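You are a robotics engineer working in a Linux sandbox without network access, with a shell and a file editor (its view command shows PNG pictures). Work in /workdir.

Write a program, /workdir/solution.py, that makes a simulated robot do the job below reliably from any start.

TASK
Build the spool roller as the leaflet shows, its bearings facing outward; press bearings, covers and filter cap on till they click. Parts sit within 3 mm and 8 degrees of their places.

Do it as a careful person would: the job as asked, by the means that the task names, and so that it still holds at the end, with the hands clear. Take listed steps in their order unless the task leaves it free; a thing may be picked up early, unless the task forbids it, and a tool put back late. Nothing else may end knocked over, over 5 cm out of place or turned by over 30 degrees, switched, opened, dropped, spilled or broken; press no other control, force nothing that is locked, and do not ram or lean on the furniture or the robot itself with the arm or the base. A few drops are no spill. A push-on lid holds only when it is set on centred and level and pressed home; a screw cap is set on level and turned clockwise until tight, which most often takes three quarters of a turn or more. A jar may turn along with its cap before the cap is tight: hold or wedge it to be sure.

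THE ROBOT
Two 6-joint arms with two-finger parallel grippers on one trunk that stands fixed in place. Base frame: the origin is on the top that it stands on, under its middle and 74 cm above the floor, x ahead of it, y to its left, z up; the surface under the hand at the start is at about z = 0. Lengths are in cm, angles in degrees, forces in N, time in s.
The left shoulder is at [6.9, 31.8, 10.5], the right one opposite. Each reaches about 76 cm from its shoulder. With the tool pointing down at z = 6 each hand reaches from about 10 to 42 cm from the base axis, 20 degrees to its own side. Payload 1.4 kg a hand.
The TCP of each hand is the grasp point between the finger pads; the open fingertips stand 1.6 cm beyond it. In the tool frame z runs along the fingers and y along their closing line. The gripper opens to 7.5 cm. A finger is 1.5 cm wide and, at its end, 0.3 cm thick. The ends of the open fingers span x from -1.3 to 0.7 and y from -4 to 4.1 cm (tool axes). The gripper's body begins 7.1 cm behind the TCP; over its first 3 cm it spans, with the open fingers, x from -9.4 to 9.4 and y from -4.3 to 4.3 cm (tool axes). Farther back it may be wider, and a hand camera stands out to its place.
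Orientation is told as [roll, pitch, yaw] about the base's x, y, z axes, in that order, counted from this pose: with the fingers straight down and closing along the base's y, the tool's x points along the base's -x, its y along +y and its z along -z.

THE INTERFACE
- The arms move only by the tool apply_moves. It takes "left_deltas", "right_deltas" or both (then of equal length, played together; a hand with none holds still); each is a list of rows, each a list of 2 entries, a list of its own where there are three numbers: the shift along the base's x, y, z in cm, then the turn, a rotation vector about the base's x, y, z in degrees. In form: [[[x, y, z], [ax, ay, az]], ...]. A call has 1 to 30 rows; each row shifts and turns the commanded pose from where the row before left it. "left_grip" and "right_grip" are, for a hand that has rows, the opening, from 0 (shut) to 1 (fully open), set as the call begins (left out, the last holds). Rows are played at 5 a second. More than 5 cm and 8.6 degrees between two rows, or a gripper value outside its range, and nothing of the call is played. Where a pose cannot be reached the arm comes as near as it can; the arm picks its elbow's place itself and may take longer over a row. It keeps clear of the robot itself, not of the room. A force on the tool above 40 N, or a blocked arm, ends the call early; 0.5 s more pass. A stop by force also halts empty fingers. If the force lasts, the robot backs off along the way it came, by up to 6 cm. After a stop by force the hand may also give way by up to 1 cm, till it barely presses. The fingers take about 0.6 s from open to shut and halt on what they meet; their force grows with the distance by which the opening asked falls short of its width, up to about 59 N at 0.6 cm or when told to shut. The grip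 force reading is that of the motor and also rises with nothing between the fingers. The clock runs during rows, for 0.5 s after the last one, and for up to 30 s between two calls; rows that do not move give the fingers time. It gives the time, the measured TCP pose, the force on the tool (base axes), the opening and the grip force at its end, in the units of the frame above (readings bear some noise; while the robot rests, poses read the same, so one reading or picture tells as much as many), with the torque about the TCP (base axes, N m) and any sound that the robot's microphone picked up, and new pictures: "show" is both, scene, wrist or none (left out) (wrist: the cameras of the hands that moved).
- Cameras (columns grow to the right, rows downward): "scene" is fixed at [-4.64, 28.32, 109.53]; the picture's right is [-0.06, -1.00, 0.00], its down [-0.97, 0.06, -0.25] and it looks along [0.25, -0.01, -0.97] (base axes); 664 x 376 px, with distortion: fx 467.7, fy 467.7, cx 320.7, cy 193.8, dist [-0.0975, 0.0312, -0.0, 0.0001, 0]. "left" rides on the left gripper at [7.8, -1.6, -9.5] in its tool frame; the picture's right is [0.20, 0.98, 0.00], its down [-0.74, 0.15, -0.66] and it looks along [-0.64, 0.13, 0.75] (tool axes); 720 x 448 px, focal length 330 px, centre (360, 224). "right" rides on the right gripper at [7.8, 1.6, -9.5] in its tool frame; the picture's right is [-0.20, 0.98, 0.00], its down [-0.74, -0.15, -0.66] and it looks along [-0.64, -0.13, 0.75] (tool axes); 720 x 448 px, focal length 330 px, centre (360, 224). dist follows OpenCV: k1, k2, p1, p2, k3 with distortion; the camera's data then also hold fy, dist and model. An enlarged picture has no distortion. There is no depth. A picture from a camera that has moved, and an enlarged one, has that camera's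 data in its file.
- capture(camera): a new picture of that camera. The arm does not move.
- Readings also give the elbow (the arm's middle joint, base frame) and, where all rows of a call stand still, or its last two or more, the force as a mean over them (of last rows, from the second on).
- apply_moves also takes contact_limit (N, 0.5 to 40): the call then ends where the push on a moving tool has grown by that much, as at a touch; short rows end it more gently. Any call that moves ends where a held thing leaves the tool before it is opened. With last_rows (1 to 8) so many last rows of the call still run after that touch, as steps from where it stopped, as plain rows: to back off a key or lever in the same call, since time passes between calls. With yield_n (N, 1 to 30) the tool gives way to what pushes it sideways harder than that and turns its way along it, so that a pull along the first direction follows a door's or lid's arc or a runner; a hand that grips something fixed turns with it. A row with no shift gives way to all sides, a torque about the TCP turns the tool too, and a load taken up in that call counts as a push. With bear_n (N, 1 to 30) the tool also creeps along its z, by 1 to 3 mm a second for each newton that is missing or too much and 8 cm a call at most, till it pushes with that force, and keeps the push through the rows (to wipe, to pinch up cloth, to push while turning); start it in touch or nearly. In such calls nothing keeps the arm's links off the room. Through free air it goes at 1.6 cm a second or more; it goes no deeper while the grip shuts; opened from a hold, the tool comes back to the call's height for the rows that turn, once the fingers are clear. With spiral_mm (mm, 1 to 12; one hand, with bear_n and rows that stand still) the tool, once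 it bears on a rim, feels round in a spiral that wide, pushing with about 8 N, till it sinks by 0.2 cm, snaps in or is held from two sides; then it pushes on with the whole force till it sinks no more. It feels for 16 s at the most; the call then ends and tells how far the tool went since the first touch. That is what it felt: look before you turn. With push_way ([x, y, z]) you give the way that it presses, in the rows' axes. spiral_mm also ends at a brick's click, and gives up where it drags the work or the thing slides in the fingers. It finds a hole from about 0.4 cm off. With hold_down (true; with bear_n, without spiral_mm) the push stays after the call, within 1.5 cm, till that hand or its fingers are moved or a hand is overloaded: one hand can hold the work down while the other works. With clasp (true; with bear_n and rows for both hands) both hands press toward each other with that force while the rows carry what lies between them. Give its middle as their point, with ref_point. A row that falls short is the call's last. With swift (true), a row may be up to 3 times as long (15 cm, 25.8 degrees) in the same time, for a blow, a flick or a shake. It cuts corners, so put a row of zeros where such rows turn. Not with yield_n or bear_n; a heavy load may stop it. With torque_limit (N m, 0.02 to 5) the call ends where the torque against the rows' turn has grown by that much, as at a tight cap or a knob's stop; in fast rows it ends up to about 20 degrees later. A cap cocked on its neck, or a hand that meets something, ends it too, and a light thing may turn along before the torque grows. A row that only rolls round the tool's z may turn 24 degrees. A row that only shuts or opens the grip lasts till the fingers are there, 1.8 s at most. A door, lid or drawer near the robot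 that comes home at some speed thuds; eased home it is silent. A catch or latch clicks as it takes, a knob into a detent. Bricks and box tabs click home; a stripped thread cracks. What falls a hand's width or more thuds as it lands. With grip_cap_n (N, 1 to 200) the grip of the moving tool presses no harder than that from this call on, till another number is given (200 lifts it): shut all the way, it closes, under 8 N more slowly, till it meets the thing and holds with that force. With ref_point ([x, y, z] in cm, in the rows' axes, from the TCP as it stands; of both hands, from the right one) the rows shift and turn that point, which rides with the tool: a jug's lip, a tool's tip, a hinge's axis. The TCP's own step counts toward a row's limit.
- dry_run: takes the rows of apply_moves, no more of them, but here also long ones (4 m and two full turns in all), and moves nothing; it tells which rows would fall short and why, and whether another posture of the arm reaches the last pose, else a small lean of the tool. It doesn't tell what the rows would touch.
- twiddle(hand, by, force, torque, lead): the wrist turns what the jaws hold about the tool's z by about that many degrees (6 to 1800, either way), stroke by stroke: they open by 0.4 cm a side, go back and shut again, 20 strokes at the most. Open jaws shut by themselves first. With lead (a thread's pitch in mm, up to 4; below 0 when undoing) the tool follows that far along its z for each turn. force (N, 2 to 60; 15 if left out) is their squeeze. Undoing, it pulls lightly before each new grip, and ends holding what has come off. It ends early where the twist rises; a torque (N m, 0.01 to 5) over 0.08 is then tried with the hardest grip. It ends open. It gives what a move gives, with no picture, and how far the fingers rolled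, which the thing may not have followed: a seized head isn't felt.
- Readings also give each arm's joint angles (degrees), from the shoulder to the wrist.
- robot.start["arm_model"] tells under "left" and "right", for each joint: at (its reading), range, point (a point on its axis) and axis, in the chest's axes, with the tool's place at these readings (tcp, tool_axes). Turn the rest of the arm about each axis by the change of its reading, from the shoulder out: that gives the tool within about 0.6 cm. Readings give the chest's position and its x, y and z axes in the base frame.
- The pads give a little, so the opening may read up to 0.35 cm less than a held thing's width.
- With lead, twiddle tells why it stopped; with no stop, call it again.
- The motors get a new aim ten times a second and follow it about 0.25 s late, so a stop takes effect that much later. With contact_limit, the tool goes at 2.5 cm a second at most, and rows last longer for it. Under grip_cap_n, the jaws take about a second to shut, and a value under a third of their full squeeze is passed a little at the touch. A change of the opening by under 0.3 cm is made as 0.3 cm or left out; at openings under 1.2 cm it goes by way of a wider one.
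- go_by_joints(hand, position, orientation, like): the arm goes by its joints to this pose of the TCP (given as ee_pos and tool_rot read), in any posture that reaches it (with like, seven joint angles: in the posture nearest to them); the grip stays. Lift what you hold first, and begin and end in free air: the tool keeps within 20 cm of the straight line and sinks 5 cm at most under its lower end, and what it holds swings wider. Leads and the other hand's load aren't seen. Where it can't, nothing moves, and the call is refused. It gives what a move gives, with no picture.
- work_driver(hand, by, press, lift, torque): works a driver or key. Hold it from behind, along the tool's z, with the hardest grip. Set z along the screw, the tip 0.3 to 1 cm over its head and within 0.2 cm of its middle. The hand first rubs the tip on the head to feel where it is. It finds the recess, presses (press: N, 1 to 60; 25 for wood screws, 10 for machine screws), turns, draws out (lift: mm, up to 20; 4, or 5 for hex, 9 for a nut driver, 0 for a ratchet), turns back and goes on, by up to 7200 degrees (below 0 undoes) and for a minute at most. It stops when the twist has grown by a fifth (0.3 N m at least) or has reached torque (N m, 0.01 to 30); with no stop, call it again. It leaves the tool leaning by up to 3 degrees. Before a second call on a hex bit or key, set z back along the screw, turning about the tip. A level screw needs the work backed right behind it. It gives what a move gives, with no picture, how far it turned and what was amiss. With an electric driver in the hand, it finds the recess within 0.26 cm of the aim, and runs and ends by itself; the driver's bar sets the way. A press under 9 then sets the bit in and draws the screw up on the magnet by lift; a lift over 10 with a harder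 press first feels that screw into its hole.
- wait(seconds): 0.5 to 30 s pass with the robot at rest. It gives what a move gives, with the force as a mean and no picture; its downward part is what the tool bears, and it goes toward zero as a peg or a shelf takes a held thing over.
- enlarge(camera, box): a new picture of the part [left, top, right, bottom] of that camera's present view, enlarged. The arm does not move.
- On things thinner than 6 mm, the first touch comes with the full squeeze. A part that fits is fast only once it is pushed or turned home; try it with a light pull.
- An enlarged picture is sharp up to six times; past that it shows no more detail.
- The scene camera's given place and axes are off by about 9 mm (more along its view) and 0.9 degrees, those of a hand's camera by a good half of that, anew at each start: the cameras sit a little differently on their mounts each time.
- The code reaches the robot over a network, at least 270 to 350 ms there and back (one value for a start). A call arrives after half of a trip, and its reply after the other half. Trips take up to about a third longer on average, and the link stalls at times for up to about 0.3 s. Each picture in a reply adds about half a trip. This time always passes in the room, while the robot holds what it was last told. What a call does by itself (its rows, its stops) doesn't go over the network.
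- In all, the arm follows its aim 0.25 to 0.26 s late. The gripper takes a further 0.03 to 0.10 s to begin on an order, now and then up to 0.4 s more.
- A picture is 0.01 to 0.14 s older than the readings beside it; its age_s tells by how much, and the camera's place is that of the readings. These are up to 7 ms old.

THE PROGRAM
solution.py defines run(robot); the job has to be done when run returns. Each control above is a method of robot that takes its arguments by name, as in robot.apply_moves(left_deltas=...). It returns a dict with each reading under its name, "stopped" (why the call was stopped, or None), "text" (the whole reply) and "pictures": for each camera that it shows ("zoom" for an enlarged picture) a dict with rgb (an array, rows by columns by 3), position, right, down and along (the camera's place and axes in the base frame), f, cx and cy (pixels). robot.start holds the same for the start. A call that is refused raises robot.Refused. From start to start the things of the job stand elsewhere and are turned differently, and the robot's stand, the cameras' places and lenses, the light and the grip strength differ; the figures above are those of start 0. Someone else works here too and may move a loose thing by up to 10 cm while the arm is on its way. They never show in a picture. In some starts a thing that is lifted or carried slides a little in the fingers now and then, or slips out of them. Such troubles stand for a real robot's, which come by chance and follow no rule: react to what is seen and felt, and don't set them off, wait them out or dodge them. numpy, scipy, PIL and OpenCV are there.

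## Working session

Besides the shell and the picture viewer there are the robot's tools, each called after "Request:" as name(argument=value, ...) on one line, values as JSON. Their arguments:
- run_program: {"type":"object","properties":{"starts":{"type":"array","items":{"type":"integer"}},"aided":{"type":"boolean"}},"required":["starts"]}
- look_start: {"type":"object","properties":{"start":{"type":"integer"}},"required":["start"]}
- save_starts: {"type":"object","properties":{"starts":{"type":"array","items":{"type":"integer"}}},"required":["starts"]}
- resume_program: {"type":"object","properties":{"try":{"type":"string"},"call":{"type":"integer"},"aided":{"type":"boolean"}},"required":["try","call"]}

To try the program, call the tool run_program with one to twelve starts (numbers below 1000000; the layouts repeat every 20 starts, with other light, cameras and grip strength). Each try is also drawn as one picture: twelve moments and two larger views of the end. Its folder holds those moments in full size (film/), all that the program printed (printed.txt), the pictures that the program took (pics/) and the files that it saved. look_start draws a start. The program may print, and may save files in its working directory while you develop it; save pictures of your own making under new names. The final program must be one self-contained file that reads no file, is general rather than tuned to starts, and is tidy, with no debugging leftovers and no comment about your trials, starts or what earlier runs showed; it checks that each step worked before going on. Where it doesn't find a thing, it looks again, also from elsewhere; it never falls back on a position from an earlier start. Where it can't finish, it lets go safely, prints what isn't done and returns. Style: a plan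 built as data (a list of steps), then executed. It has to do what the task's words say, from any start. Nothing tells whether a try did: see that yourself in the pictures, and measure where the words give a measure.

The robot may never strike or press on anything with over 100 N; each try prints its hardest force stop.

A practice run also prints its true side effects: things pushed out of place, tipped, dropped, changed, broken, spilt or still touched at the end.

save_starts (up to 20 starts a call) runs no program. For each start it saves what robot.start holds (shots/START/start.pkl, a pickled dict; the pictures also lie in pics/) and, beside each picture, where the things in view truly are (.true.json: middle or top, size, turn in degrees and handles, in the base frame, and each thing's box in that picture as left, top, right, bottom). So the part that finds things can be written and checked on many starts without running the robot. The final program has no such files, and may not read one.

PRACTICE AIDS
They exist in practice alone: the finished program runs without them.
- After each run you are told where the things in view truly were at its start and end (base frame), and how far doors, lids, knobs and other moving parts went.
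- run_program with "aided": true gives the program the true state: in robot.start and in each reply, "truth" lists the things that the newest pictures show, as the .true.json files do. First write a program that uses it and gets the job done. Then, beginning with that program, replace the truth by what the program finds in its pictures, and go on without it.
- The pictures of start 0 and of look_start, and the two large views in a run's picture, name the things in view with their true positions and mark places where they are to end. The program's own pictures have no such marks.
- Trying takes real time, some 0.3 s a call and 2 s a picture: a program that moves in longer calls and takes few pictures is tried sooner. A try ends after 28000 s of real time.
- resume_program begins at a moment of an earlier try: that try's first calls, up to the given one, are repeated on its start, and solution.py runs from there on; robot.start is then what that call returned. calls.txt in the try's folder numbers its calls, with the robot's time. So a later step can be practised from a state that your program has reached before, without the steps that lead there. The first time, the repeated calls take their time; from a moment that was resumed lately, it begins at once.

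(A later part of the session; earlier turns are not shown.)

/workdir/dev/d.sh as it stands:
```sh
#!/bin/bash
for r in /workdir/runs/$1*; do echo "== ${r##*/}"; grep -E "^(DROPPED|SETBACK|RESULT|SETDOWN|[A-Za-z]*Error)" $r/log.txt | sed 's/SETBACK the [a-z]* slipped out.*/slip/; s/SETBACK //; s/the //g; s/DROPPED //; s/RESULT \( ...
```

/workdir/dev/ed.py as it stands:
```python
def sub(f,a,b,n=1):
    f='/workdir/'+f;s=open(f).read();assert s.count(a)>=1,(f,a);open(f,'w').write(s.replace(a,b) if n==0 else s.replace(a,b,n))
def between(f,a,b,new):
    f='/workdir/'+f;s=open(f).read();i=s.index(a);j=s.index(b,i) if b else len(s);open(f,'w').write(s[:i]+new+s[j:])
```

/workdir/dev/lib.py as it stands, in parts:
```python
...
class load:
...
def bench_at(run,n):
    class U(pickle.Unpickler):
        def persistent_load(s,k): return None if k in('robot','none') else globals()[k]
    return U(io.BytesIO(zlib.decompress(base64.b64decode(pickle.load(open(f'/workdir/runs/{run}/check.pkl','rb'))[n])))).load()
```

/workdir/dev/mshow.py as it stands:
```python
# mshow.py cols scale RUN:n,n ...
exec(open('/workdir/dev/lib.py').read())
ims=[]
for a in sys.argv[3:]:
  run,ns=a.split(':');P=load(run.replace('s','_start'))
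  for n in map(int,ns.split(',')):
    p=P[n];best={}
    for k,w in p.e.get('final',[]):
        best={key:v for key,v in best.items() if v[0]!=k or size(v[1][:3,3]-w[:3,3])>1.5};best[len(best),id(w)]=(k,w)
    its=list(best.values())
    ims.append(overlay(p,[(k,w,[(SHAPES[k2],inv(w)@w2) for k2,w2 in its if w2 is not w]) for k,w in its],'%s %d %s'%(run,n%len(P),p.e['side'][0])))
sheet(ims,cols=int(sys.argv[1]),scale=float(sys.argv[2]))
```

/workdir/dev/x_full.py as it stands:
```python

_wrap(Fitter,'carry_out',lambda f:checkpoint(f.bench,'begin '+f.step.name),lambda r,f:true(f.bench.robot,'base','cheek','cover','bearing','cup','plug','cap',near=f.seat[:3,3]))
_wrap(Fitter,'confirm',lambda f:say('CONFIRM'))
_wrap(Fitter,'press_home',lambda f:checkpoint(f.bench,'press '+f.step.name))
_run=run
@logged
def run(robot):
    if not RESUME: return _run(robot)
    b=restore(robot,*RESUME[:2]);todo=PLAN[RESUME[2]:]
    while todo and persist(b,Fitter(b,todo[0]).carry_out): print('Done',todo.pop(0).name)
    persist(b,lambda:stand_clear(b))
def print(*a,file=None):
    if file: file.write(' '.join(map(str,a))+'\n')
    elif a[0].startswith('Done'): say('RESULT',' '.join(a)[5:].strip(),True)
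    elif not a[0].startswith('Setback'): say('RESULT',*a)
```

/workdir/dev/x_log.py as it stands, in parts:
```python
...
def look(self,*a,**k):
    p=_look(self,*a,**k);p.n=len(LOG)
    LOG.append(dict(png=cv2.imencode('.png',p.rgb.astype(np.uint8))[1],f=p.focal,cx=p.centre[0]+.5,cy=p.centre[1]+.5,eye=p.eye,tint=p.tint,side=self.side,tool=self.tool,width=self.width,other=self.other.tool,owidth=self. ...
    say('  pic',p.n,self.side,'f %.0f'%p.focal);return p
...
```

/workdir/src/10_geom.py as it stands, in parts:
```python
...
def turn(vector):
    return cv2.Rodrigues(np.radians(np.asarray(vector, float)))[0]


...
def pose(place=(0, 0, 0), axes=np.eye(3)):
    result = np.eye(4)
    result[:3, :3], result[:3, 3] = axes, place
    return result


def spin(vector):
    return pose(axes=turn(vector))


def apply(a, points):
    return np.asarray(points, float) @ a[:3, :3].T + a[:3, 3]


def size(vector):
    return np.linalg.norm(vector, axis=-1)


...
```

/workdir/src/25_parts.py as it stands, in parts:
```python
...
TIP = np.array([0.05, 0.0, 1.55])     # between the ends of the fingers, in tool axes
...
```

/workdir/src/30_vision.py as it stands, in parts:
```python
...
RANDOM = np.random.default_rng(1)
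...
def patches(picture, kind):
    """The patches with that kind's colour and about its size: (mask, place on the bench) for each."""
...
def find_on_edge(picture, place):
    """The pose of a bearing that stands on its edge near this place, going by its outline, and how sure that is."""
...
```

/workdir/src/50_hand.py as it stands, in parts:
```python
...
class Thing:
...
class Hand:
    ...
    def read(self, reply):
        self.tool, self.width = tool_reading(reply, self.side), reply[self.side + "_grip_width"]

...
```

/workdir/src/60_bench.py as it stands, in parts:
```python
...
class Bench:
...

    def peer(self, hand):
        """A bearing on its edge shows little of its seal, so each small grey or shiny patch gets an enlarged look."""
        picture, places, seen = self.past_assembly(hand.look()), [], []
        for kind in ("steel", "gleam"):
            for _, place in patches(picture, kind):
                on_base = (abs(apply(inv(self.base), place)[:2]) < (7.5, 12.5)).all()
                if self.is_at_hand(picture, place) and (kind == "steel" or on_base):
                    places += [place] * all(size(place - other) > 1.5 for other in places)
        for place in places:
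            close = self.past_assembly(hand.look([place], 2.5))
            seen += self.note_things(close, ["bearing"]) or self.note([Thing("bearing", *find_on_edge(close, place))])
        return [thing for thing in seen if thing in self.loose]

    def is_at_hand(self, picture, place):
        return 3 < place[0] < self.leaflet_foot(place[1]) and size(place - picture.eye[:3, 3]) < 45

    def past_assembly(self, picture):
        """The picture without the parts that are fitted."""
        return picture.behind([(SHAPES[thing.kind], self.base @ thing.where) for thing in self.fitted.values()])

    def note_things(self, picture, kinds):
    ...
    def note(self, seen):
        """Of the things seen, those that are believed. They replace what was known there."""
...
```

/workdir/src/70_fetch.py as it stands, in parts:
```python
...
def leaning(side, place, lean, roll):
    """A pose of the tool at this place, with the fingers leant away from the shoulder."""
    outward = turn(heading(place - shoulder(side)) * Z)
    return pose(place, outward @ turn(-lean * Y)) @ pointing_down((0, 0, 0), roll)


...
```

```bash
cd /workdir && cat src/70_fetch.py src/90_run.py
```

```text
# ---------------------------------------------------------------- fetching a part

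SPINS = [spin(yaw * Z) for yaw in range(0, 360, 2)]
FLIPS = SPINS + [turned @ spin(180 * X) for turned in SPINS]
# The turns that leave a part as it is.
ALIKE = {"cheek": SPINS[:1], "cover": SPINS[::90], "bearing": FLIPS, "plug": FLIPS, "cup": SPINS, "cap": SPINS}


def nearest_alike(kind, where, wanted):
    """Of the poses at which the part looks as it does at `where`, the one turned most like `wanted`."""
    options = where @ np.array(ALIKE[kind])
    return options[(options[:, :3, :3] * wanted[:3, :3]).sum((1, 2)).argmax()]


def sight(hand, thing, slack):
    """Finds anew where a thing is. One that lies by the cheeks is half hidden, so the base is the better guide."""
    bench, on_base = hand.bench, inv(hand.bench.base) @ thing.where
    if (abs(on_base[:2, 3] - (0, SLOT_Y)) < 7).all() and bench.find_base(hand.look(), slack):
        thing.where, slack = bench.base @ on_base, (0.15, 1.5)
    picture = bench.past_assembly(hand.look(thing.outline, 0.5 + 2 * slack[0]))
    where, sure = follow(picture, thing.kind, thing.where, slack)
    if sure < SURE:
        raise Setback(f"the {thing.kind} is not where it was")
    thing.where = nearest_alike(thing.kind, where, thing.where)


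def held_form(hand):
    """The name and the pose, in tool axes, of the shape that the load has. Felt is squashed between the pads."""
    if hand.load.kind == "plug":
        return f"plug {np.clip(10 * hand.width + 1.3, 16, 20):.0f} wide", frame(hand.held[:3, 3], Y, hand.held[:3, 2])
    return hand.load.kind, hand.held


def sight_held(hand):
    """Finds how the load sits in the fingers. It can only slide and swing between the pads."""
    thing, (form, at) = hand.load, held_form(hand)
    thing.where = hand.tool @ hand.held
    picture = hand.look(thing.outline, 0.8)
    pads = hand.tool @ frame(Z, Y, (Z - hand.lens.eye[:3, 3]) * [1, 0, 1])     # its z is the way of the view
    where, sure = locate(picture, form, hand.tool @ at, (0.15, 0.04, 0, 1, 0, 1), pads)
    for swing in (0, 0, -15, 15, -35, 35):
        if sure < 0.55:
            guess = pads @ spin(swing * Y) @ inv(pads) @ hand.tool @ at
            slid, surer = locate(picture, form, guess, (0.4, 0.04, 0.3, 1, 8, 1), pads)
            if surer > sure + 0.08:
                where, sure = slid, surer
    if sure < 0.13:
        raise Setback(f"the {thing.kind} does not show in the {hand.side} hand")
    thing.where = nearest_alike(thing.kind, where, thing.where)
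    hand.held = inv(hand.tool) @ thing.where


def sight_offered(hand, thing, slack):
    """Finds anew where the thing is that the other hand holds out. Each camera shows the other's fingers."""
    giver = hand.other
    anchor, middle = giver.tool @ giver.held, apply(thing.where @ inv(giver.held), TIP)
    picture = hand.look(np.r_[thing.outline, [middle]], 2.5 + 2 * slack[0])
    tips = apply(anchor @ inv(thing.where), [middle, apply(hand.tool, TIP), apply(hand.tool, -2 * Z)])
    back = LookBack(giver.look(tips, 2 + 2 * slack[0]).behind([(SHAPES[thing.kind], anchor)]), anchor,
                    fingers_shape(hand.width), hand.tool)
    form, at = held_form(giver)
    both = [(SHAPES[form], inv(giver.held) @ at), (fingers_shape(giver.width), inv(giver.held))]
    results = []
    for guess in [thing.where] + other_guesses(picture, both, thing.where, 4 * slack[0], 8):
        if len(results) < 3 or max(result.match for result in results) < 0.78:
            results.append(fit(picture, both, guess, slack, back=back))
    where, match, _ = max(results, key=lambda one: one.match - 0.03 * size(one.where[:3, 3] - thing.place) / slack[0])
    if match < 0.6:
        raise Setback(f"the {hand.side} camera does not show the {thing.kind} in the other hand")
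    thing.where = where


def take(hand, thing, number, sighting):
    """Brings the open fingers round the thing, steering by the camera, and shuts them."""
    grasp = GRASPS[thing.kind][number]
    hand.bench.failed[thing.kind, hand.side, number] += 1
    hand.travel(backed(thing.where @ grasp.tool, BACK_OFF), grasp.gap)
    sighting(hand, thing, (1.2, 5))
    for distance, tolerance in ((2.2, np.full(3, 0.4)), (0, np.array([0.2, 0.25, 0.12]))):
        hand.way_back = [backed(thing.where @ grasp.tool, BACK_OFF)]
        for _ in range(3):
            hand.settle(backed(thing.where @ grasp.tool, distance), 0.7 * tolerance)
            sighting(hand, thing, (tolerance[0], 3))
            miss = step_between(pose(), inv(hand.tool) @ backed(thing.where @ grasp.tool, distance))
            if size(miss[:3] / tolerance) < 1 and size(miss[3:]) < 5:
                break
        if size(miss[:3] / tolerance) > 2.5:
            raise Setback(f"the {hand.side} hand does not get to the {thing.kind}")
    hand.grip(0, FITS[thing.kind].squeeze)
    if not max(0.15, grasp.width - 0.5) < hand.width < grasp.width + 0.25:
        hand.grip(grasp.gap)
        raise Setback(f"the fingers did not close on the {thing.kind} as they should")
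    if hand.other.load:
        with suppress(Setback):
            sighting(hand, thing, (0.2, 2))
    slip = step_between(inv(grasp.tool), inv(hand.tool) @ thing.where) * [1, 0, 1, 0, 1, 0]
    hand.load, hand.held, hand.grasp = thing, nudged(inv(grasp.tool), slip), number
    hand.way_back, hand.trusts_hold = [], True
    hand.bench.failed[thing.kind, hand.side, number] -= 1


def let_go(hand, opening):
    hand.load, hand.way_back = None, [backed(hand.aim, BACK_OFF)]
    hand.grip(opening)
    hand.back_out()


def finger_ends(where, grasp):
    return apply(where @ grasp.tool, TIP + np.outer((-0.5, 0.5), grasp.gap * Y))


def pick_up(hand, thing, number):
    hand.other.park()
    try:
        take(hand, thing, number, sight)
    except Setback:
        hand.bench.snags.extend(finger_ends(thing.where, GRASPS[thing.kind][number]))
        raise
    hand.bench.loose.remove(thing)
    hand.glide(pose(BACK_OFF * Z) @ hand.aim, 1)
    sight_held(hand)


def hand_over(giver, number):
    taker, thing = giver.other, giver.load
    giving, taking = GRASPS[thing.kind][giver.grasp], GRASPS[thing.kind][number]
    grasps = {giver.side: giving._replace(tool=inv(giver.held)), taker.side: taking}
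    meeting, cost = find_meeting(thing.kind, grasps, giver.bench.boxes())
    if cost == np.inf:
        raise Setback("there is no room to change hands")
    taker.park()
    giver.travel(meeting @ inv(giver.held))
    sight_held(giver)
    take(taker, thing, number, sight_offered)
    let_go(giver, giving.gap)
    giver.park()
    sight_held(taker)


def set_down(hand):
    """Lays the load on a free patch of the bench."""
    thing, bench = hand.load, hand.bench
    hand.other.park()
    spots = np.array([(x, y, 1, 0) for x in (13, 15, 17) for y in range(-6, 15, 2)], float)
    spot = spots[np.minimum(gap_to_boxes(spots, bench.boxes()[1:]), 9).argmax(), :2]
    tool = pointing_down((*spot, 0), -80 * SIDE[hand.side])
    tool[2, 3] = 3 - carried(tool, hand.balls())[:, 2].min()
    hand.travel(tool)
    hand.glide(pose(-5 * Z) @ hand.aim, 0.2, contact_limit=5)
    thing.where = hand.tool @ hand.held
    bench.loose.append(thing)
    let_go(hand, hand.width + 1.2)


def check_hold(hand):
    """A load that cannot be made out in the fingers is laid down, to be picked up afresh."""
    try:
        sight_held(hand)
    except Setback:
        set_down(hand)
        raise


def leaning(side, place, lean, roll):
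    """A pose of the tool at this place, with the fingers leant away from the shoulder."""
    outward = turn(heading(place - shoulder(side)) * Z)
    return pose(place, outward @ turn(-lean * Y)) @ pointing_down((0, 0, 0), roll)


def is_hidden(hand, tool, place, boxes):
    """Whether one of the boxes stands between this place and the camera, with the hand at that pose."""
    eye = (tool @ hand.lens.eye)[:3, 3]
    return gap_to_boxes(chain((*(place + 2.5 * unit(eye - place)), 0.6), (*eye, 0.2), 30), boxes).min() < 0


def vantages(hand, thing):
    """Yields the hand's views of the thing, just ahead of the fingers: the cost, the tool's pose and the hand."""
    room, place = hand.room(hand.bench.boxes(), alone=True), thing.place * [1, 1, 0] + 0.5 * Z
    for lean in (0, 12, 25, 40, -15, -30):
        for roll in (0, -45, 45, -90, 90):
            tool = backed(leaning(hand.side, place + 1.5 * Z, lean, roll), 9)
            joints = joints_for(hand.side, tool)
            if joint_room(joints).min() > 3 and room(joints) > 1:
                cost = abs(lean) / 5 + abs(roll) / 45 + 3 * max(0, 3.5 - room(joints)) + 2 * (hand.side == "left")
                hidden = is_hidden(hand, tool, place, hand.bench.boxes(thing))
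                yield cost + 8 * hidden + 1.5 * RANDOM.random(), tool, hand


def make_out(hand, kind, place):
    """The thing of this kind that the hand's camera shows near that place, with its exact pose, or None."""
    def nearby(things):
        return [new for new in things if new.kind == kind and size((new.place - place)[:2]) < 5]

    bench = hand.bench
    seen = nearby(bench.scan(hand)) or nearby(bench.peer(hand) if kind == "bearing" else [])
    for new in sorted(seen, key=lambda new: size(new.place - place)):
        picture = bench.past_assembly(hand.look(new.outline, 1.2))
        results = [identify(picture, kind, patch, at, 2) for patch, at in patches(picture, kind)
                   if size(at - new.place) < 3.5] + [locate_loose(picture, kind, new.where, (0.4, 8))]
        new.where, sure = max(results, key=lambda result: result[1])
        if sure > (SURE if new.sure > 0.55 else 0.4):
            new.sure = max(sure, (sure + new.sure) / 2)
            return new
        bench.loose.remove(new)
    return None


def examine(bench, thing):
    """Has a close look where the thing is believed to be; from up to three sides, if the belief is firm."""
    views = sorted((view for hand in bench.hands.values() for view in vantages(hand, thing)), key=lambda view: view[0])
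    found, looks = None, 3 if thing.sure > 0.65 else 1
    while views and looks and not found:
        _, tool, hand = views[0]
        hand.other.park()
        hand.travel(tool, 1.5)
        bench.forget(thing)
        found = make_out(hand, thing.kind, thing.place)
        views, looks = [view for view in views if angle(view[1][:3, 0], tool[:3, 0]) > 70], looks - 1
    if not found:
        bench.forget(thing)
        bench.vain_looks.append(thing)
    return found


def find(bench, kind):
    """A loose thing of this kind, first of all one that lies on the base or where the hands meet.
    If none is where it was seen, the hands look round for it."""
    def promise(thing):
        return thing.sure - 0.15 * sum(old.kind == kind and size(old.place - thing.place) < 3
                                       for old in bench.vain_looks)

    def rank(thing):
        return min(promise(thing), 0.5) - 0.001 * size(thing.place[:2] - [MEETING_SPOT, bench.base[:2, 3]]).min()

    def known():
        return [thing for thing in bench.loose if thing.kind == kind and promise(thing) > SURE]

    for hand in bench.look_round():
        if hand and kind == "bearing" and not known():
            bench.peer(hand)
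        for _ in range(6):
            thing = known() and examine(bench, max(known(), key=rank))
            if thing:
                return thing
    raise DeadEnd(f"no {kind} is to be seen")


def reach_cost(side, tool):
    """What it costs to come down to this pose of the tool and to leave it again."""
    lean = angle(tool[:3, 2], -Z)
    tools = np.array([tool, backed(tool, BACK_OFF), pose(BACK_OFF * Z) @ tool])
    room = (joint_room(joints_for(side, tools)).min(1) + (0, 2, 4)).min()
    return lean / 3 + max(0, 15 - room) if lean < 52 and room > 3 else np.inf


def picks_for(bench, thing, where):
    """The holds with which the thing can be picked up from that pose, each with its cost."""
    picks, boxes, lowest = [], bench.boxes(thing)[1:], apply(where, SHAPES[thing.kind].corners)[:, 2].min()
    firm = boxes[len(bench.clothes):]
    for side, hand in bench.hands.items():
        for number, grasp in enumerate(GRASPS[thing.kind]):
            tool = where @ grasp.tool
            if reach_cost(side, tool) == np.inf:
                continue
            balls = arm_balls(side, joints_for(side, tool), hand_balls(grasp.gap))
            gap, to_bench = gap_to_boxes(balls, boxes).min(), (balls[:, 2] - balls[:, 3]).min() - lowest
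            if gap_to_boxes(balls, firm).min() > -0.25 and to_bench > -0.3 and own_gap(balls) > -1:
                tight = 3 * max(0, 3 - gap) + 40 * max(0, 0.5 - gap) + 8 * max(0, 3 - own_gap(balls))
                snags = sum(ramp(size(finger_ends(where, grasp) - snag).min(), 2.4, 0) for snag in bench.snags)
                if not is_hidden(hand, tool, where[:3, 3], firm):
                    picks.append((grasp.cost + reach_cost(side, tool) + tight + 20 * snags, (side, number)))
    return picks


# A stroke of the shut fingers from `first` to `last`, beside a thing or on top of it. `after` is the thing's new pose.
Stroke = namedtuple("Stroke", "merit hand first last on_top after")


def random_stroke(hand, thing):
    """A stroke that moves the thing, or None if it has no room. A long thing turns if it is moved by an end."""
    others, own, shut = hand.bench.boxes(thing)[1:], boxes_of(thing.kind, thing.where), hand_balls(0.3)
    way = turn(RANDOM.uniform(0, 360) * Z) @ X
    on_top = abs(thing.where[2, 2]) > 0.96 and RANDOM.random() < 0.2
    spot = apply(thing.where, RANDOM.choice((-5, 0, 5)) * X * (thing.kind in ("cheek", "cover") and not on_top))
    leverage = np.cross(spot - thing.place, way) * Z
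    after = pose(thing.place + (3 - 0.3 * size(leverage)) * way, turn(5 * leverage) @ thing.where[:3, :3])
    low, high = thing.outline[:, 2].min(), thing.outline[:, 2].max()
    spot[2] = RANDOM.choice((low + 0.4, max(low + 0.3, 0.3 * low + 0.7 * high - 0.2)))
    tool = leaning(hand.side, spot, RANDOM.choice((0, 0, 15, 30)), RANDOM.uniform(-110, 110)) @ pose(-TIP)
    while gap_to_boxes(carried(np.array([tool, backed(tool, 1.2)]), shut), own).min() < 0.3:
        tool = pose(0.2 * (Z if on_top else -way)) @ tool
    run_up = 0 if on_top else RANDOM.uniform(0, 0.8)
    tools = np.array([pose(far * way) @ tool for far in (-run_up, 1.6, 3.6)])
    cost = max(reach_cost(hand.side, tool) for tool in tools)
    if cost == np.inf:
        return None
    gap = min(gap_to_boxes(carried(np.array([*tools, backed(tools[0], 3)]), shut), others).min(), 0.3 + run_up,
              *(own_gap(arm_balls(hand.side, joints, shut)) for joints in joints_for(hand.side, tools)))
    room = gap_to_boxes(carried(after, balls_of(thing.kind)), others).min()
    merit = 5 * min(gap, 0.8) - cost / 4 + min(room, 6) + 3 * min(room, 0) - 2 * max(0, abs(after[0, 3] - 27) - 12)
    return Stroke(merit + RANDOM.random(), hand, tools[0], tools[-1], on_top, after) if gap > 0.1 else None


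def shove(bench, thing):
    """Pushes or drags a thing that cannot be gripped to where it can be, or at least toward free room."""
    def promise(stroke):
        pick = min(picks_for(bench, thing, stroke.after), default=[100])[0]
        return stroke.merit - 0.1 * pick + angle(stroke.after[:3, 0], thing.where[:3, 0]) / 12

    strokes = list(filter(None, (random_stroke(hand, thing) for hand in 600 * list(bench.hands.values()))))
    if not strokes or thing.sure < 0.42:
        bench.vain_looks.append(thing)
        return
    stroke = max(sorted(strokes, key=lambda stroke: -stroke.merit)[:40], key=promise)
    hand, before = stroke.hand, thing.place
    hand.other.park()
    hand.travel(backed(stroke.first, BACK_OFF), 0.3)
    if not is_hidden(hand, hand.tool, thing.place, bench.boxes(thing)):
        sight(hand, thing, (1.2, 5))
    first = pose(thing.place - before) @ stroke.first
    hand.way_back = [backed(first, BACK_OFF)]
    hand.settle(first, 0.15)
    touch = {"bear_n": 4} if stroke.on_top else {"contact_limit": 8}
    if stroke.on_top:
        hand.play([hand.aim] * 10, **touch)
    hand.glide(pose((stroke.last - stroke.first)[:3, 3]) @ hand.aim, 0.4, **touch)
    hand.way_back = [backed(hand.aim, BACK_OFF + stroke.on_top)]
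    hand.back_out()
    hand.aim, thing.where, thing.sure = hand.tool, stroke.after, 1.0


def mounting(bench, step, grasp):
    """The cost and the pose of the left hand's best way to hold a part at its seat with this grasp.
    A cover hides the pins from a camera on its outer side."""
    blind = step.kind == "cover" and (grasp.tool @ bench.hands["left"].lens.eye)[2, 3] > 0
    turns = ALIKE[step.kind][::len(ALIKE[step.kind]) // 90 and 15 or 1]
    tools = [bench.base @ step.seat @ turned @ grasp.tool for turned in turns]
    options = [(reach_cost("left", tool) + abs(joints_for("left", tool)[5]) / 20 + 20 * blind, tool) for tool in tools
               if angle(tool[:3, 2], -bench.base[:3, 2]) < 5 and grasp.name != "wing"]
    return min(options, key=lambda option: np.nan_to_num(option[0], nan=np.inf), default=(np.inf, None))


def sits_well(hand):
    """Whether the load is still held as its grasp has it, so that the fingers won't be in the way."""
    slip = step_between(inv(GRASPS[hand.load.kind][hand.grasp].tool), hand.held)
    deeper = {"bearing": 0.19, "cup": 0.4, "plug": 0.6}.get(hand.load.kind, 0.9)
    return hand.trusts_hold and slip[2] > -deeper and abs(slip[0]) < 1.5 and size(slip[3:]) < 25


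def fetch(bench, step):
    """Gets a part into the left hand, held so that it can be put in."""
    grasps, route = GRASPS[step.kind], []

    @lru_cache(None)
    def mounting_cost(side, number):
        return mounting(bench, step, grasps[number])[0] if side == "left" else np.inf

    def toll(hold):
        return sum(count * (8 + 4 * (number == hold[1])) for (kind, side, number), count in bench.failed.items()
                   if kind == step.kind and side == hold[0] and grasps[number].name == grasps[hold[1]].name)

    def ready(holds):
        return mounting_cost(*holds[-1]) if len(holds) > bool(holder) else np.inf

    def upright(holds):
        return 0 if len(holds) > 1 and angle(grasps[holds[-1][1]].tool[:3, 2], -Z) < 5 else np.inf

    for _ in range(4):
        holder = next((hand for hand in bench.hands.values() if hand.load), None)
        if holder:
            if not route:
                check_hold(holder)
            if mounting_cost(holder.side, holder.grasp) < np.inf and sits_well(holder):
                return
            thing, starts = holder.load, [(0, (holder.side, holder.grasp))]
        else:
            thing = find(bench, step.kind)
            starts = [(cost, hold) for cost, hold in picks_for(bench, thing, thing.where)
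                      if bench.failed[(step.kind, *hold)] < 2]
        if not starts:
            bench.failed.clear()
            shove(bench, thing)
            raise Setback(f"the {step.kind} could not be gripped as it lay")
        boxes = bench.boxes(thing)
        route = (plan_route(step.kind, starts, toll, ready, boxes)
                 or plan_route(step.kind, starts, toll, upright, boxes) or [min(starts)[1]])
        if not holder:
            pick_up(bench.hands[route[0][0]], thing, route[0][1])
        for side, number in route[1:]:
            hand_over(bench.hands[OTHER[side]], number)
        if ready(route) == np.inf:
            set_down(bench.hands[route[-1][0]])
    raise Setback(f"the {step.kind} does not come to sit well in the fingers")


# ---------------------------------------------------------------- the job

TRIES = 20


def recover(bench):
    """Gets both hands into free air."""
    for hand in bench.hands.values():
        with suppress(Setback, bench.robot.Refused):
            hand.back_out()


def persist(bench, action):
    """Does the action, over again after each setback. Tells whether it worked."""
    bench.failed.clear()
    for _ in range(TRIES):
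        try:
            action()
            return True
        except (Setback, bench.robot.Refused) as setback:
            print(f"Setback: {setback}")
            recover(bench)
        except DeadEnd as reason:
            print(f"Giving up: {reason}")
            break
    return False


def stand_clear(bench):
    for hand in bench.hands.values():
        if hand.load:
            set_down(hand)
        hand.park()


def run(robot):
    bench, to_do = Bench(robot), list(PLAN)
    if persist(bench, bench.survey):
        while to_do and persist(bench, Fitter(bench, to_do[0]).carry_out):
            print(f"Done: {to_do.pop(0).name}")
    persist(bench, lambda: stand_clear(bench))
    print("Not done: " + ", ".join(step.name for step in to_do) if to_do else "The spool roller is built.")
```

```bash
cd /workdir; dev/d.sh 034 2>&1 | grep -A14 "start57" | cut -c1-400 | head -40; python3 dev/mshow.py 4 0.45 034s57:260,294,302,305,306,308,309,322
```

```text
== 034_start57
OK near cheek
OK far cheek
OK first near bearing
OK second near bearing
forced fall 0.61|near cover has fallen off|OK near cover
OK first far bearing
forced fall 1.41|second far bearing has fallen off|left hand finds no way|RESULT Giving up: no bearing is to be seen|RESULT Not done: second far bearing far cover filter cup fel|
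```

View /tmp/a.png

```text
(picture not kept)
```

```bash
cd /workdir && cat dev/t_stroke.py && grep -n "bearing" src/45_grasps.py
```

```text
exec(open('/workdir/dev/lib.py').read())
for run in ('034_start55',):
  C=pickle.load(open(f'/workdir/runs/{run}/check.pkl','rb'));b=bench_at(run,max(C));b.loose=[t for t in b.loose if t.kind not in('cover','bearing')];b.snags=[]
  for kind,w in (('cover',pose((-5.8,2.8,1.1),turn(90*Z)@turn(174*X))),('cover',pose((-6.6,2.8,1.15),turn(90*Z)@turn(135*X))),('cover',pose((-6.6,2.8,1.15),turn(90*Z)@turn(-135*X))),('cover',pose((6.6,2.8,1.15),turn(90*Z)@turn(-135*X))),('cover',pose((-5,2.8,2.4),turn(90*Z)@turn(-90*X))),('cheek',pose((-8,2.8,.3),turn(90*Z))),('bearing',pose((6,7,.9),turn(30*Y))),('bearing',pose((4.6,7.3,2.1),turn(90*Y))),('bearing',pose((3.3,7.4,1.35))),('bearing',pose((0,3,1.35))),('cap',pose((0,-3,2.2)))):
    t=Thing(kind,b.base@w);t0=time.time()
    print(kind,w[:3,3],[(round(c),h[0][0],GRASPS[kind][h[1]].name) for c,h in sorted(picks_for(b,t,t.where))[:2]],end=' ')
    S=list(filter(None,(random_stroke(h,t) for h in 600*list(b.hands.values()))))
    pk=lambda s:min(picks_for(b,t,s.after),default=[100])[0]
    if S:
        s=max(sorted(S,key=lambda s:-s.merit)[:40],key=lambda s:s.merit-.1*pk(s)+angle(s.after[:3,0],t.where[:3,0])/12)
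        print(len(S),s.hand.side,'top' if s.on_top else 'side',(apply(s.first,TIP)-t.place).round(1),(s.last-s.first)[:2,3].round(1),'pick %.0f'%pk(s),end='')
    print(' t%.0f'%(time.time()-t0))
42:    "bearing": (grasps_at("mount", (0.6, 0, 0), -X, Z, 0.7, 1.9, yaws=ALL_ROUND)
```

```bash
cd /workdir && sed -n 1,75p src/45_grasps.py && cat > /tmp/t2.py <<'EOF'
exec(open('/workdir/dev/lib.py').read())
run='034_start55'
C=pickle.load(open(f'/workdir/runs/{run}/check.pkl','rb'));b=bench_at(run,max(C))
for k,t in b.fitted.items(): print(k,t.where[:3,3].round(1))
EOF
python3 /tmp/t2.py
```

```text
# ---------------------------------------------------------------- grasps and hand-overs

# `tool` is the hand's pose in the part's frame, `width` what the fingers then span, `gap` their opening on the way.
Grasp = namedtuple("Grasp", "name tool width gap cost")


def grasps_at(name, tip, along, closing, width, gap, cost=0.0, rolls=(0, 180), yaws=(0,), leans=(0,)):
    """Grasps with the finger ends at `tip`: rolled about the hand's z, leant about its y, yawed about the part's z."""
    return [Grasp(name, spin(yaw * Z) @ frame(tip, closing, along) @ spin(roll * Z)
                  @ pose((0.005 * lean, 0, -0.007 * abs(lean)), turn(lean * Y)) @ pose(-TIP),
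                  width, gap, cost + abs(lean) / 4) for lean in leans for yaw in yaws for roll in rolls]


def round_grasps(top, bottom, side):
    """Each argument is the height of the finger ends on the part's axis, and the part's width there."""
    grasps = (grasps_at("mount", top[0] * Z, -Z, Y, top[1], top[1] + 1.4, rolls=ALL_ROUND, leans=LEANS)
              + grasps_at("bottom", bottom[0] * Z, Z, Y, bottom[1], bottom[1] + 1.4, rolls=ALL_ROUND, leans=LEANS))
    for along in (turn(lean * Y) @ -X for lean in (0, -30, 30)):
        grasps += grasps_at("side", side[0] * Z + 0.6 * along, along, Y, side[1], side[1] + 1.4, yaws=ALL_ROUND)
    return grasps


LEANS = (0, -25, 25)
ALL_ROUND = range(0, 360, 30)
GRASPS = {
    "cheek": (grasps_at("mount", (0, -0.6, 0), -Y, Z, 0.6, 2.4)
              + grasps_at("edges", (0, -0.85, -0.18), -Z, Y, 4.9, 6.1, leans=LEANS)
              + grasps_at("back", (0, -0.85, 0.25), Z, Y, 4.9, 6.1)
              + grasps_at("tab", (0, -1.9, 0), Y, Z, 0.6, 2.0, cost=6)
              + [grasp for end in (-1, 1) for grasp in
                 grasps_at("pin", (end * PIN_X, 0, 0.58), -Z, X, 0.72, 2.4, cost=15, leans=LEANS)
                 + grasps_at("wing", (end * 3.9, -0.1, 0.25), Z, Y, 3.4, 4.6, cost=6)
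                 + grasps_at("corner", (end * 3.2, -1.0, 0), (-end, 1, 0), Z, 0.6, 2.4)]),
    "cover": (grasps_at("mount", (0, -0.4, 0.42), -Y, Z, 1.3, 2.6, yaws=(0, 180))
              + grasps_at("rib", (2.0, 0, 0.4), -Z, Y, 1.2, 2.4, yaws=(0, 180), leans=LEANS)
              + grasps_at("edges", (3.8, 0, -0.14), -Z, Y, 2.8, 4.2, cost=4, yaws=(0, 180), leans=LEANS)
              + grasps_at("back", (3.3, 0, 0.3), Z, Y, 2.8, 4.2, yaws=(0, 180))
              + grasps_at("end", (3.4, 0, 0), -X, Z, 0.47, 2.2, yaws=(0, 180))
              + [grasp for end in (-1, 1) for grasp in
                 grasps_at("wing", (end * 4.2, 0, 0), -Y, Z, 0.47, 1.6, cost=6, yaws=(0, 180))]
              + grasps_at("narrow", (0, 0.1, 0.42), -Y, Z, 1.3, 1.85, cost=15, yaws=(0, 180))),
    "bearing": (grasps_at("mount", (0.6, 0, 0), -X, Z, 0.7, 1.9, yaws=ALL_ROUND)
                + grasps_at("lying", -0.27 * Z, -Z, Y, 2.2, 3.6, rolls=ALL_ROUND, leans=LEANS)
                + grasps_at("lying", 0.27 * Z, Z, Y, 2.2, 3.6, rolls=ALL_ROUND, leans=LEANS)),
    "cup": round_grasps((-0.05, 2.8), (-0.55, 1.8), (0.2, 2.8)),
    "plug": round_grasps((0.5, 2.0), (-0.5, 2.0), (0, 2.0)),
    "cap": round_grasps((-0.3, 3.1), (-0.2, 3.1), (-0.2, 3.1)),
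}
BACK_OFF = 4.5       # a hand comes in straight from this far
MEETING_SPOT, MEETING_LOW, MEETING_HIGH = (16, 2), np.array([11, -10, 6.5]), np.array([36, 16, 24])


def backed(tool, distance):
    return tool @ pose(-distance * Z)


def hands_fit(giving, taking):
    """The least gap between the hands while one comes in and shuts, and then the other opens and leaves."""
    return min(gap_between(carried(holder.tool, hand_balls(holder.width)),
                           carried(backed(mover.tool, distance), hand_balls(opening)))
               for holder, mover in ((giving, taking), (taking, giving))
               for distance, opening in [(0, mover.width)] + [(far, mover.gap) for far in (0, 0.6, 1.5, BACK_OFF)])


def find_meeting(kind, grasps, boxes, rounds=4):
    """A low pose of the part at which both hands have their grasps (a dict by side), and its cost."""
    def reach_cost(parts):
        cost = parts[:, 2, 3] + 0.25 * size(parts[:, :2, 3] - MEETING_SPOT)
        for side, grasp in grasps.items():
            for distance in (0, BACK_OFF):
                room = joint_room(joints_for(side, parts @ backed(grasp.tool, distance)))
                cost += 0.02 * (np.maximum(18 - room, 0) ** 2).sum(1) + 100 * (room.min(1) < 5)
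        return cost

    def room_cost(parts):
near cheek [-2.5  2.8  4.2]
far cheek [2.5 2.8 4.3]
first near bearing [-3.2 -1.7  4.2]
second near bearing [-3.2  7.3  4.2]
near cover [-3.8  2.8  4.2]
first far bearing [ 3.2 -1.7  4.2]
```

```bash
cd /workdir && cat > /tmp/e.py <<'EOF'
exec(open('/workdir/dev/ed.py').read())
f='src/60_bench.py'
between(f,'    def peer(self, hand):','    def is_at_hand(','''    def peer(self, hand):
        """A bearing on its edge shows little of its seal, so each small grey or shiny patch gets an enlarged look."""
        picture, places, seen = self.past_assembly(hand.look()), [], []
        for kind in ("steel", "gleam"):
            for _, place in patches(picture, kind):
                if self.is_at_hand(picture, place) and (kind == "steel" or self.is_on_base(place)):
                    places += [place] * all(size(place - other) > 1.5 for other in places)
        for place in places:
            close = self.past_assembly(hand.look([place], 2.5))
            found = self.note_things(close, ["bearing"])
            if not found and self.is_on_base(place):
                found = self.note([Thing("bearing", *find_on_edge(close, place))])
            seen += found
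        return [thing for thing in seen if thing in self.loose]

    def is_on_base(self, place):
        return (abs(apply(inv(self.base), place)[:2]) < (7.5, 12.5)).all()

''')
f='src/70_fetch.py'
sub(f,'''    way = turn(RANDOM.uniform(0, 360) * Z) @ X
''','''    way, length = turn(RANDOM.uniform(0, 360) * Z) @ X, RANDOM.choice((1.3, 3, 3))
''')
sub(f,'''    leverage = np.cross(spot - thing.place, way) * Z
    after = pose(thing.place + (3 - 0.3 * size(leverage)) * way,''','''    leverage = np.cross(spot - thing.place, way) * Z * length / 3
    after = pose(thing.place + (length - 0.3 * size(leverage)) * way,''')
sub(f,'''    tool = leaning(hand.side, spot, RANDOM.choice((0, 0, 15, 30)), RANDOM.uniform(-110, 110)) @ pose(-TIP)
''','''    tool = leaning(hand.side, spot, RANDOM.choice((0, 0, 15, 30)), RANDOM.uniform(-110, 110))
    tool = tool @ spin(RANDOM.choice((0, 0, -30, 30)) * Y) @ pose(-TIP)
''')
sub(f,'(-run_up, 1.6, 3.6)','(-run_up, length / 2, length + 0.6)')
sub(f,'for hand in 600 * list','for hand in 900 * list')
EOF
python3 /tmp/e.py; grep -n "def is_at_hand" src/60_bench.py; dev/build.sh dev/x_log.py dev/x_full.py; sed -i 's/600\*list/900*list/' dev/t_stroke.py; timeout 550 python3 dev/t_stroke.py
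```

```text
173:    def is_at_hand(self, picture, place):
2161 solution.py
cover [-5.8  2.8  1.1] [] 33 left top [0. 0. 1.] [-3.5 -1. ] pick 16 t15
cover [-6.6   2.8   1.15] [] 53 left side [-0.  -7.3  0.3] [-0.6  3.7] pick 100 t14
cover [-6.6   2.8   1.15] [] 71 left side [-2.3 -0.3  0.3] [2.  0.3] pick 68 t14
cover [6.6  2.8  1.15] [] 212 left side [-1.2 -7.6  0.3] [1.2 3.9] pick 100 t14
cover [-5.   2.8  2.4] [] 24 left side [0.8 7.6 0.4] [-0.7 -4. ] pick 22 t13
cheek [-8.   2.8  0.3] [] 97 left side [0.1 0.  0.9] [-3.6 -0.6] pick 29 t13
bearing [6.  7.  0.9] [(32, 'l', 'lying'), (42, 'l', 'lying')] 83 left side [-0.6 -3.2 -0.4] [0.6 3.6] pick 14 t11
bearing [4.6 7.3 2.1] [] 9 left side [-0.6 -1.9 -0.7] [1.  3.5] pick 7 t10
bearing [3.3  7.4  1.35] []  t10
bearing [0.   3.   1.35] [] 3 left top [0.  0.  0.8] [0.4 1.9] pick 100 t10
cap [ 0.  -3.   2.2] [(38, 'l', 'mount')] 20 left side [0.4 2.8 0.3] [-0.6 -3.8] pick 12 t12
```

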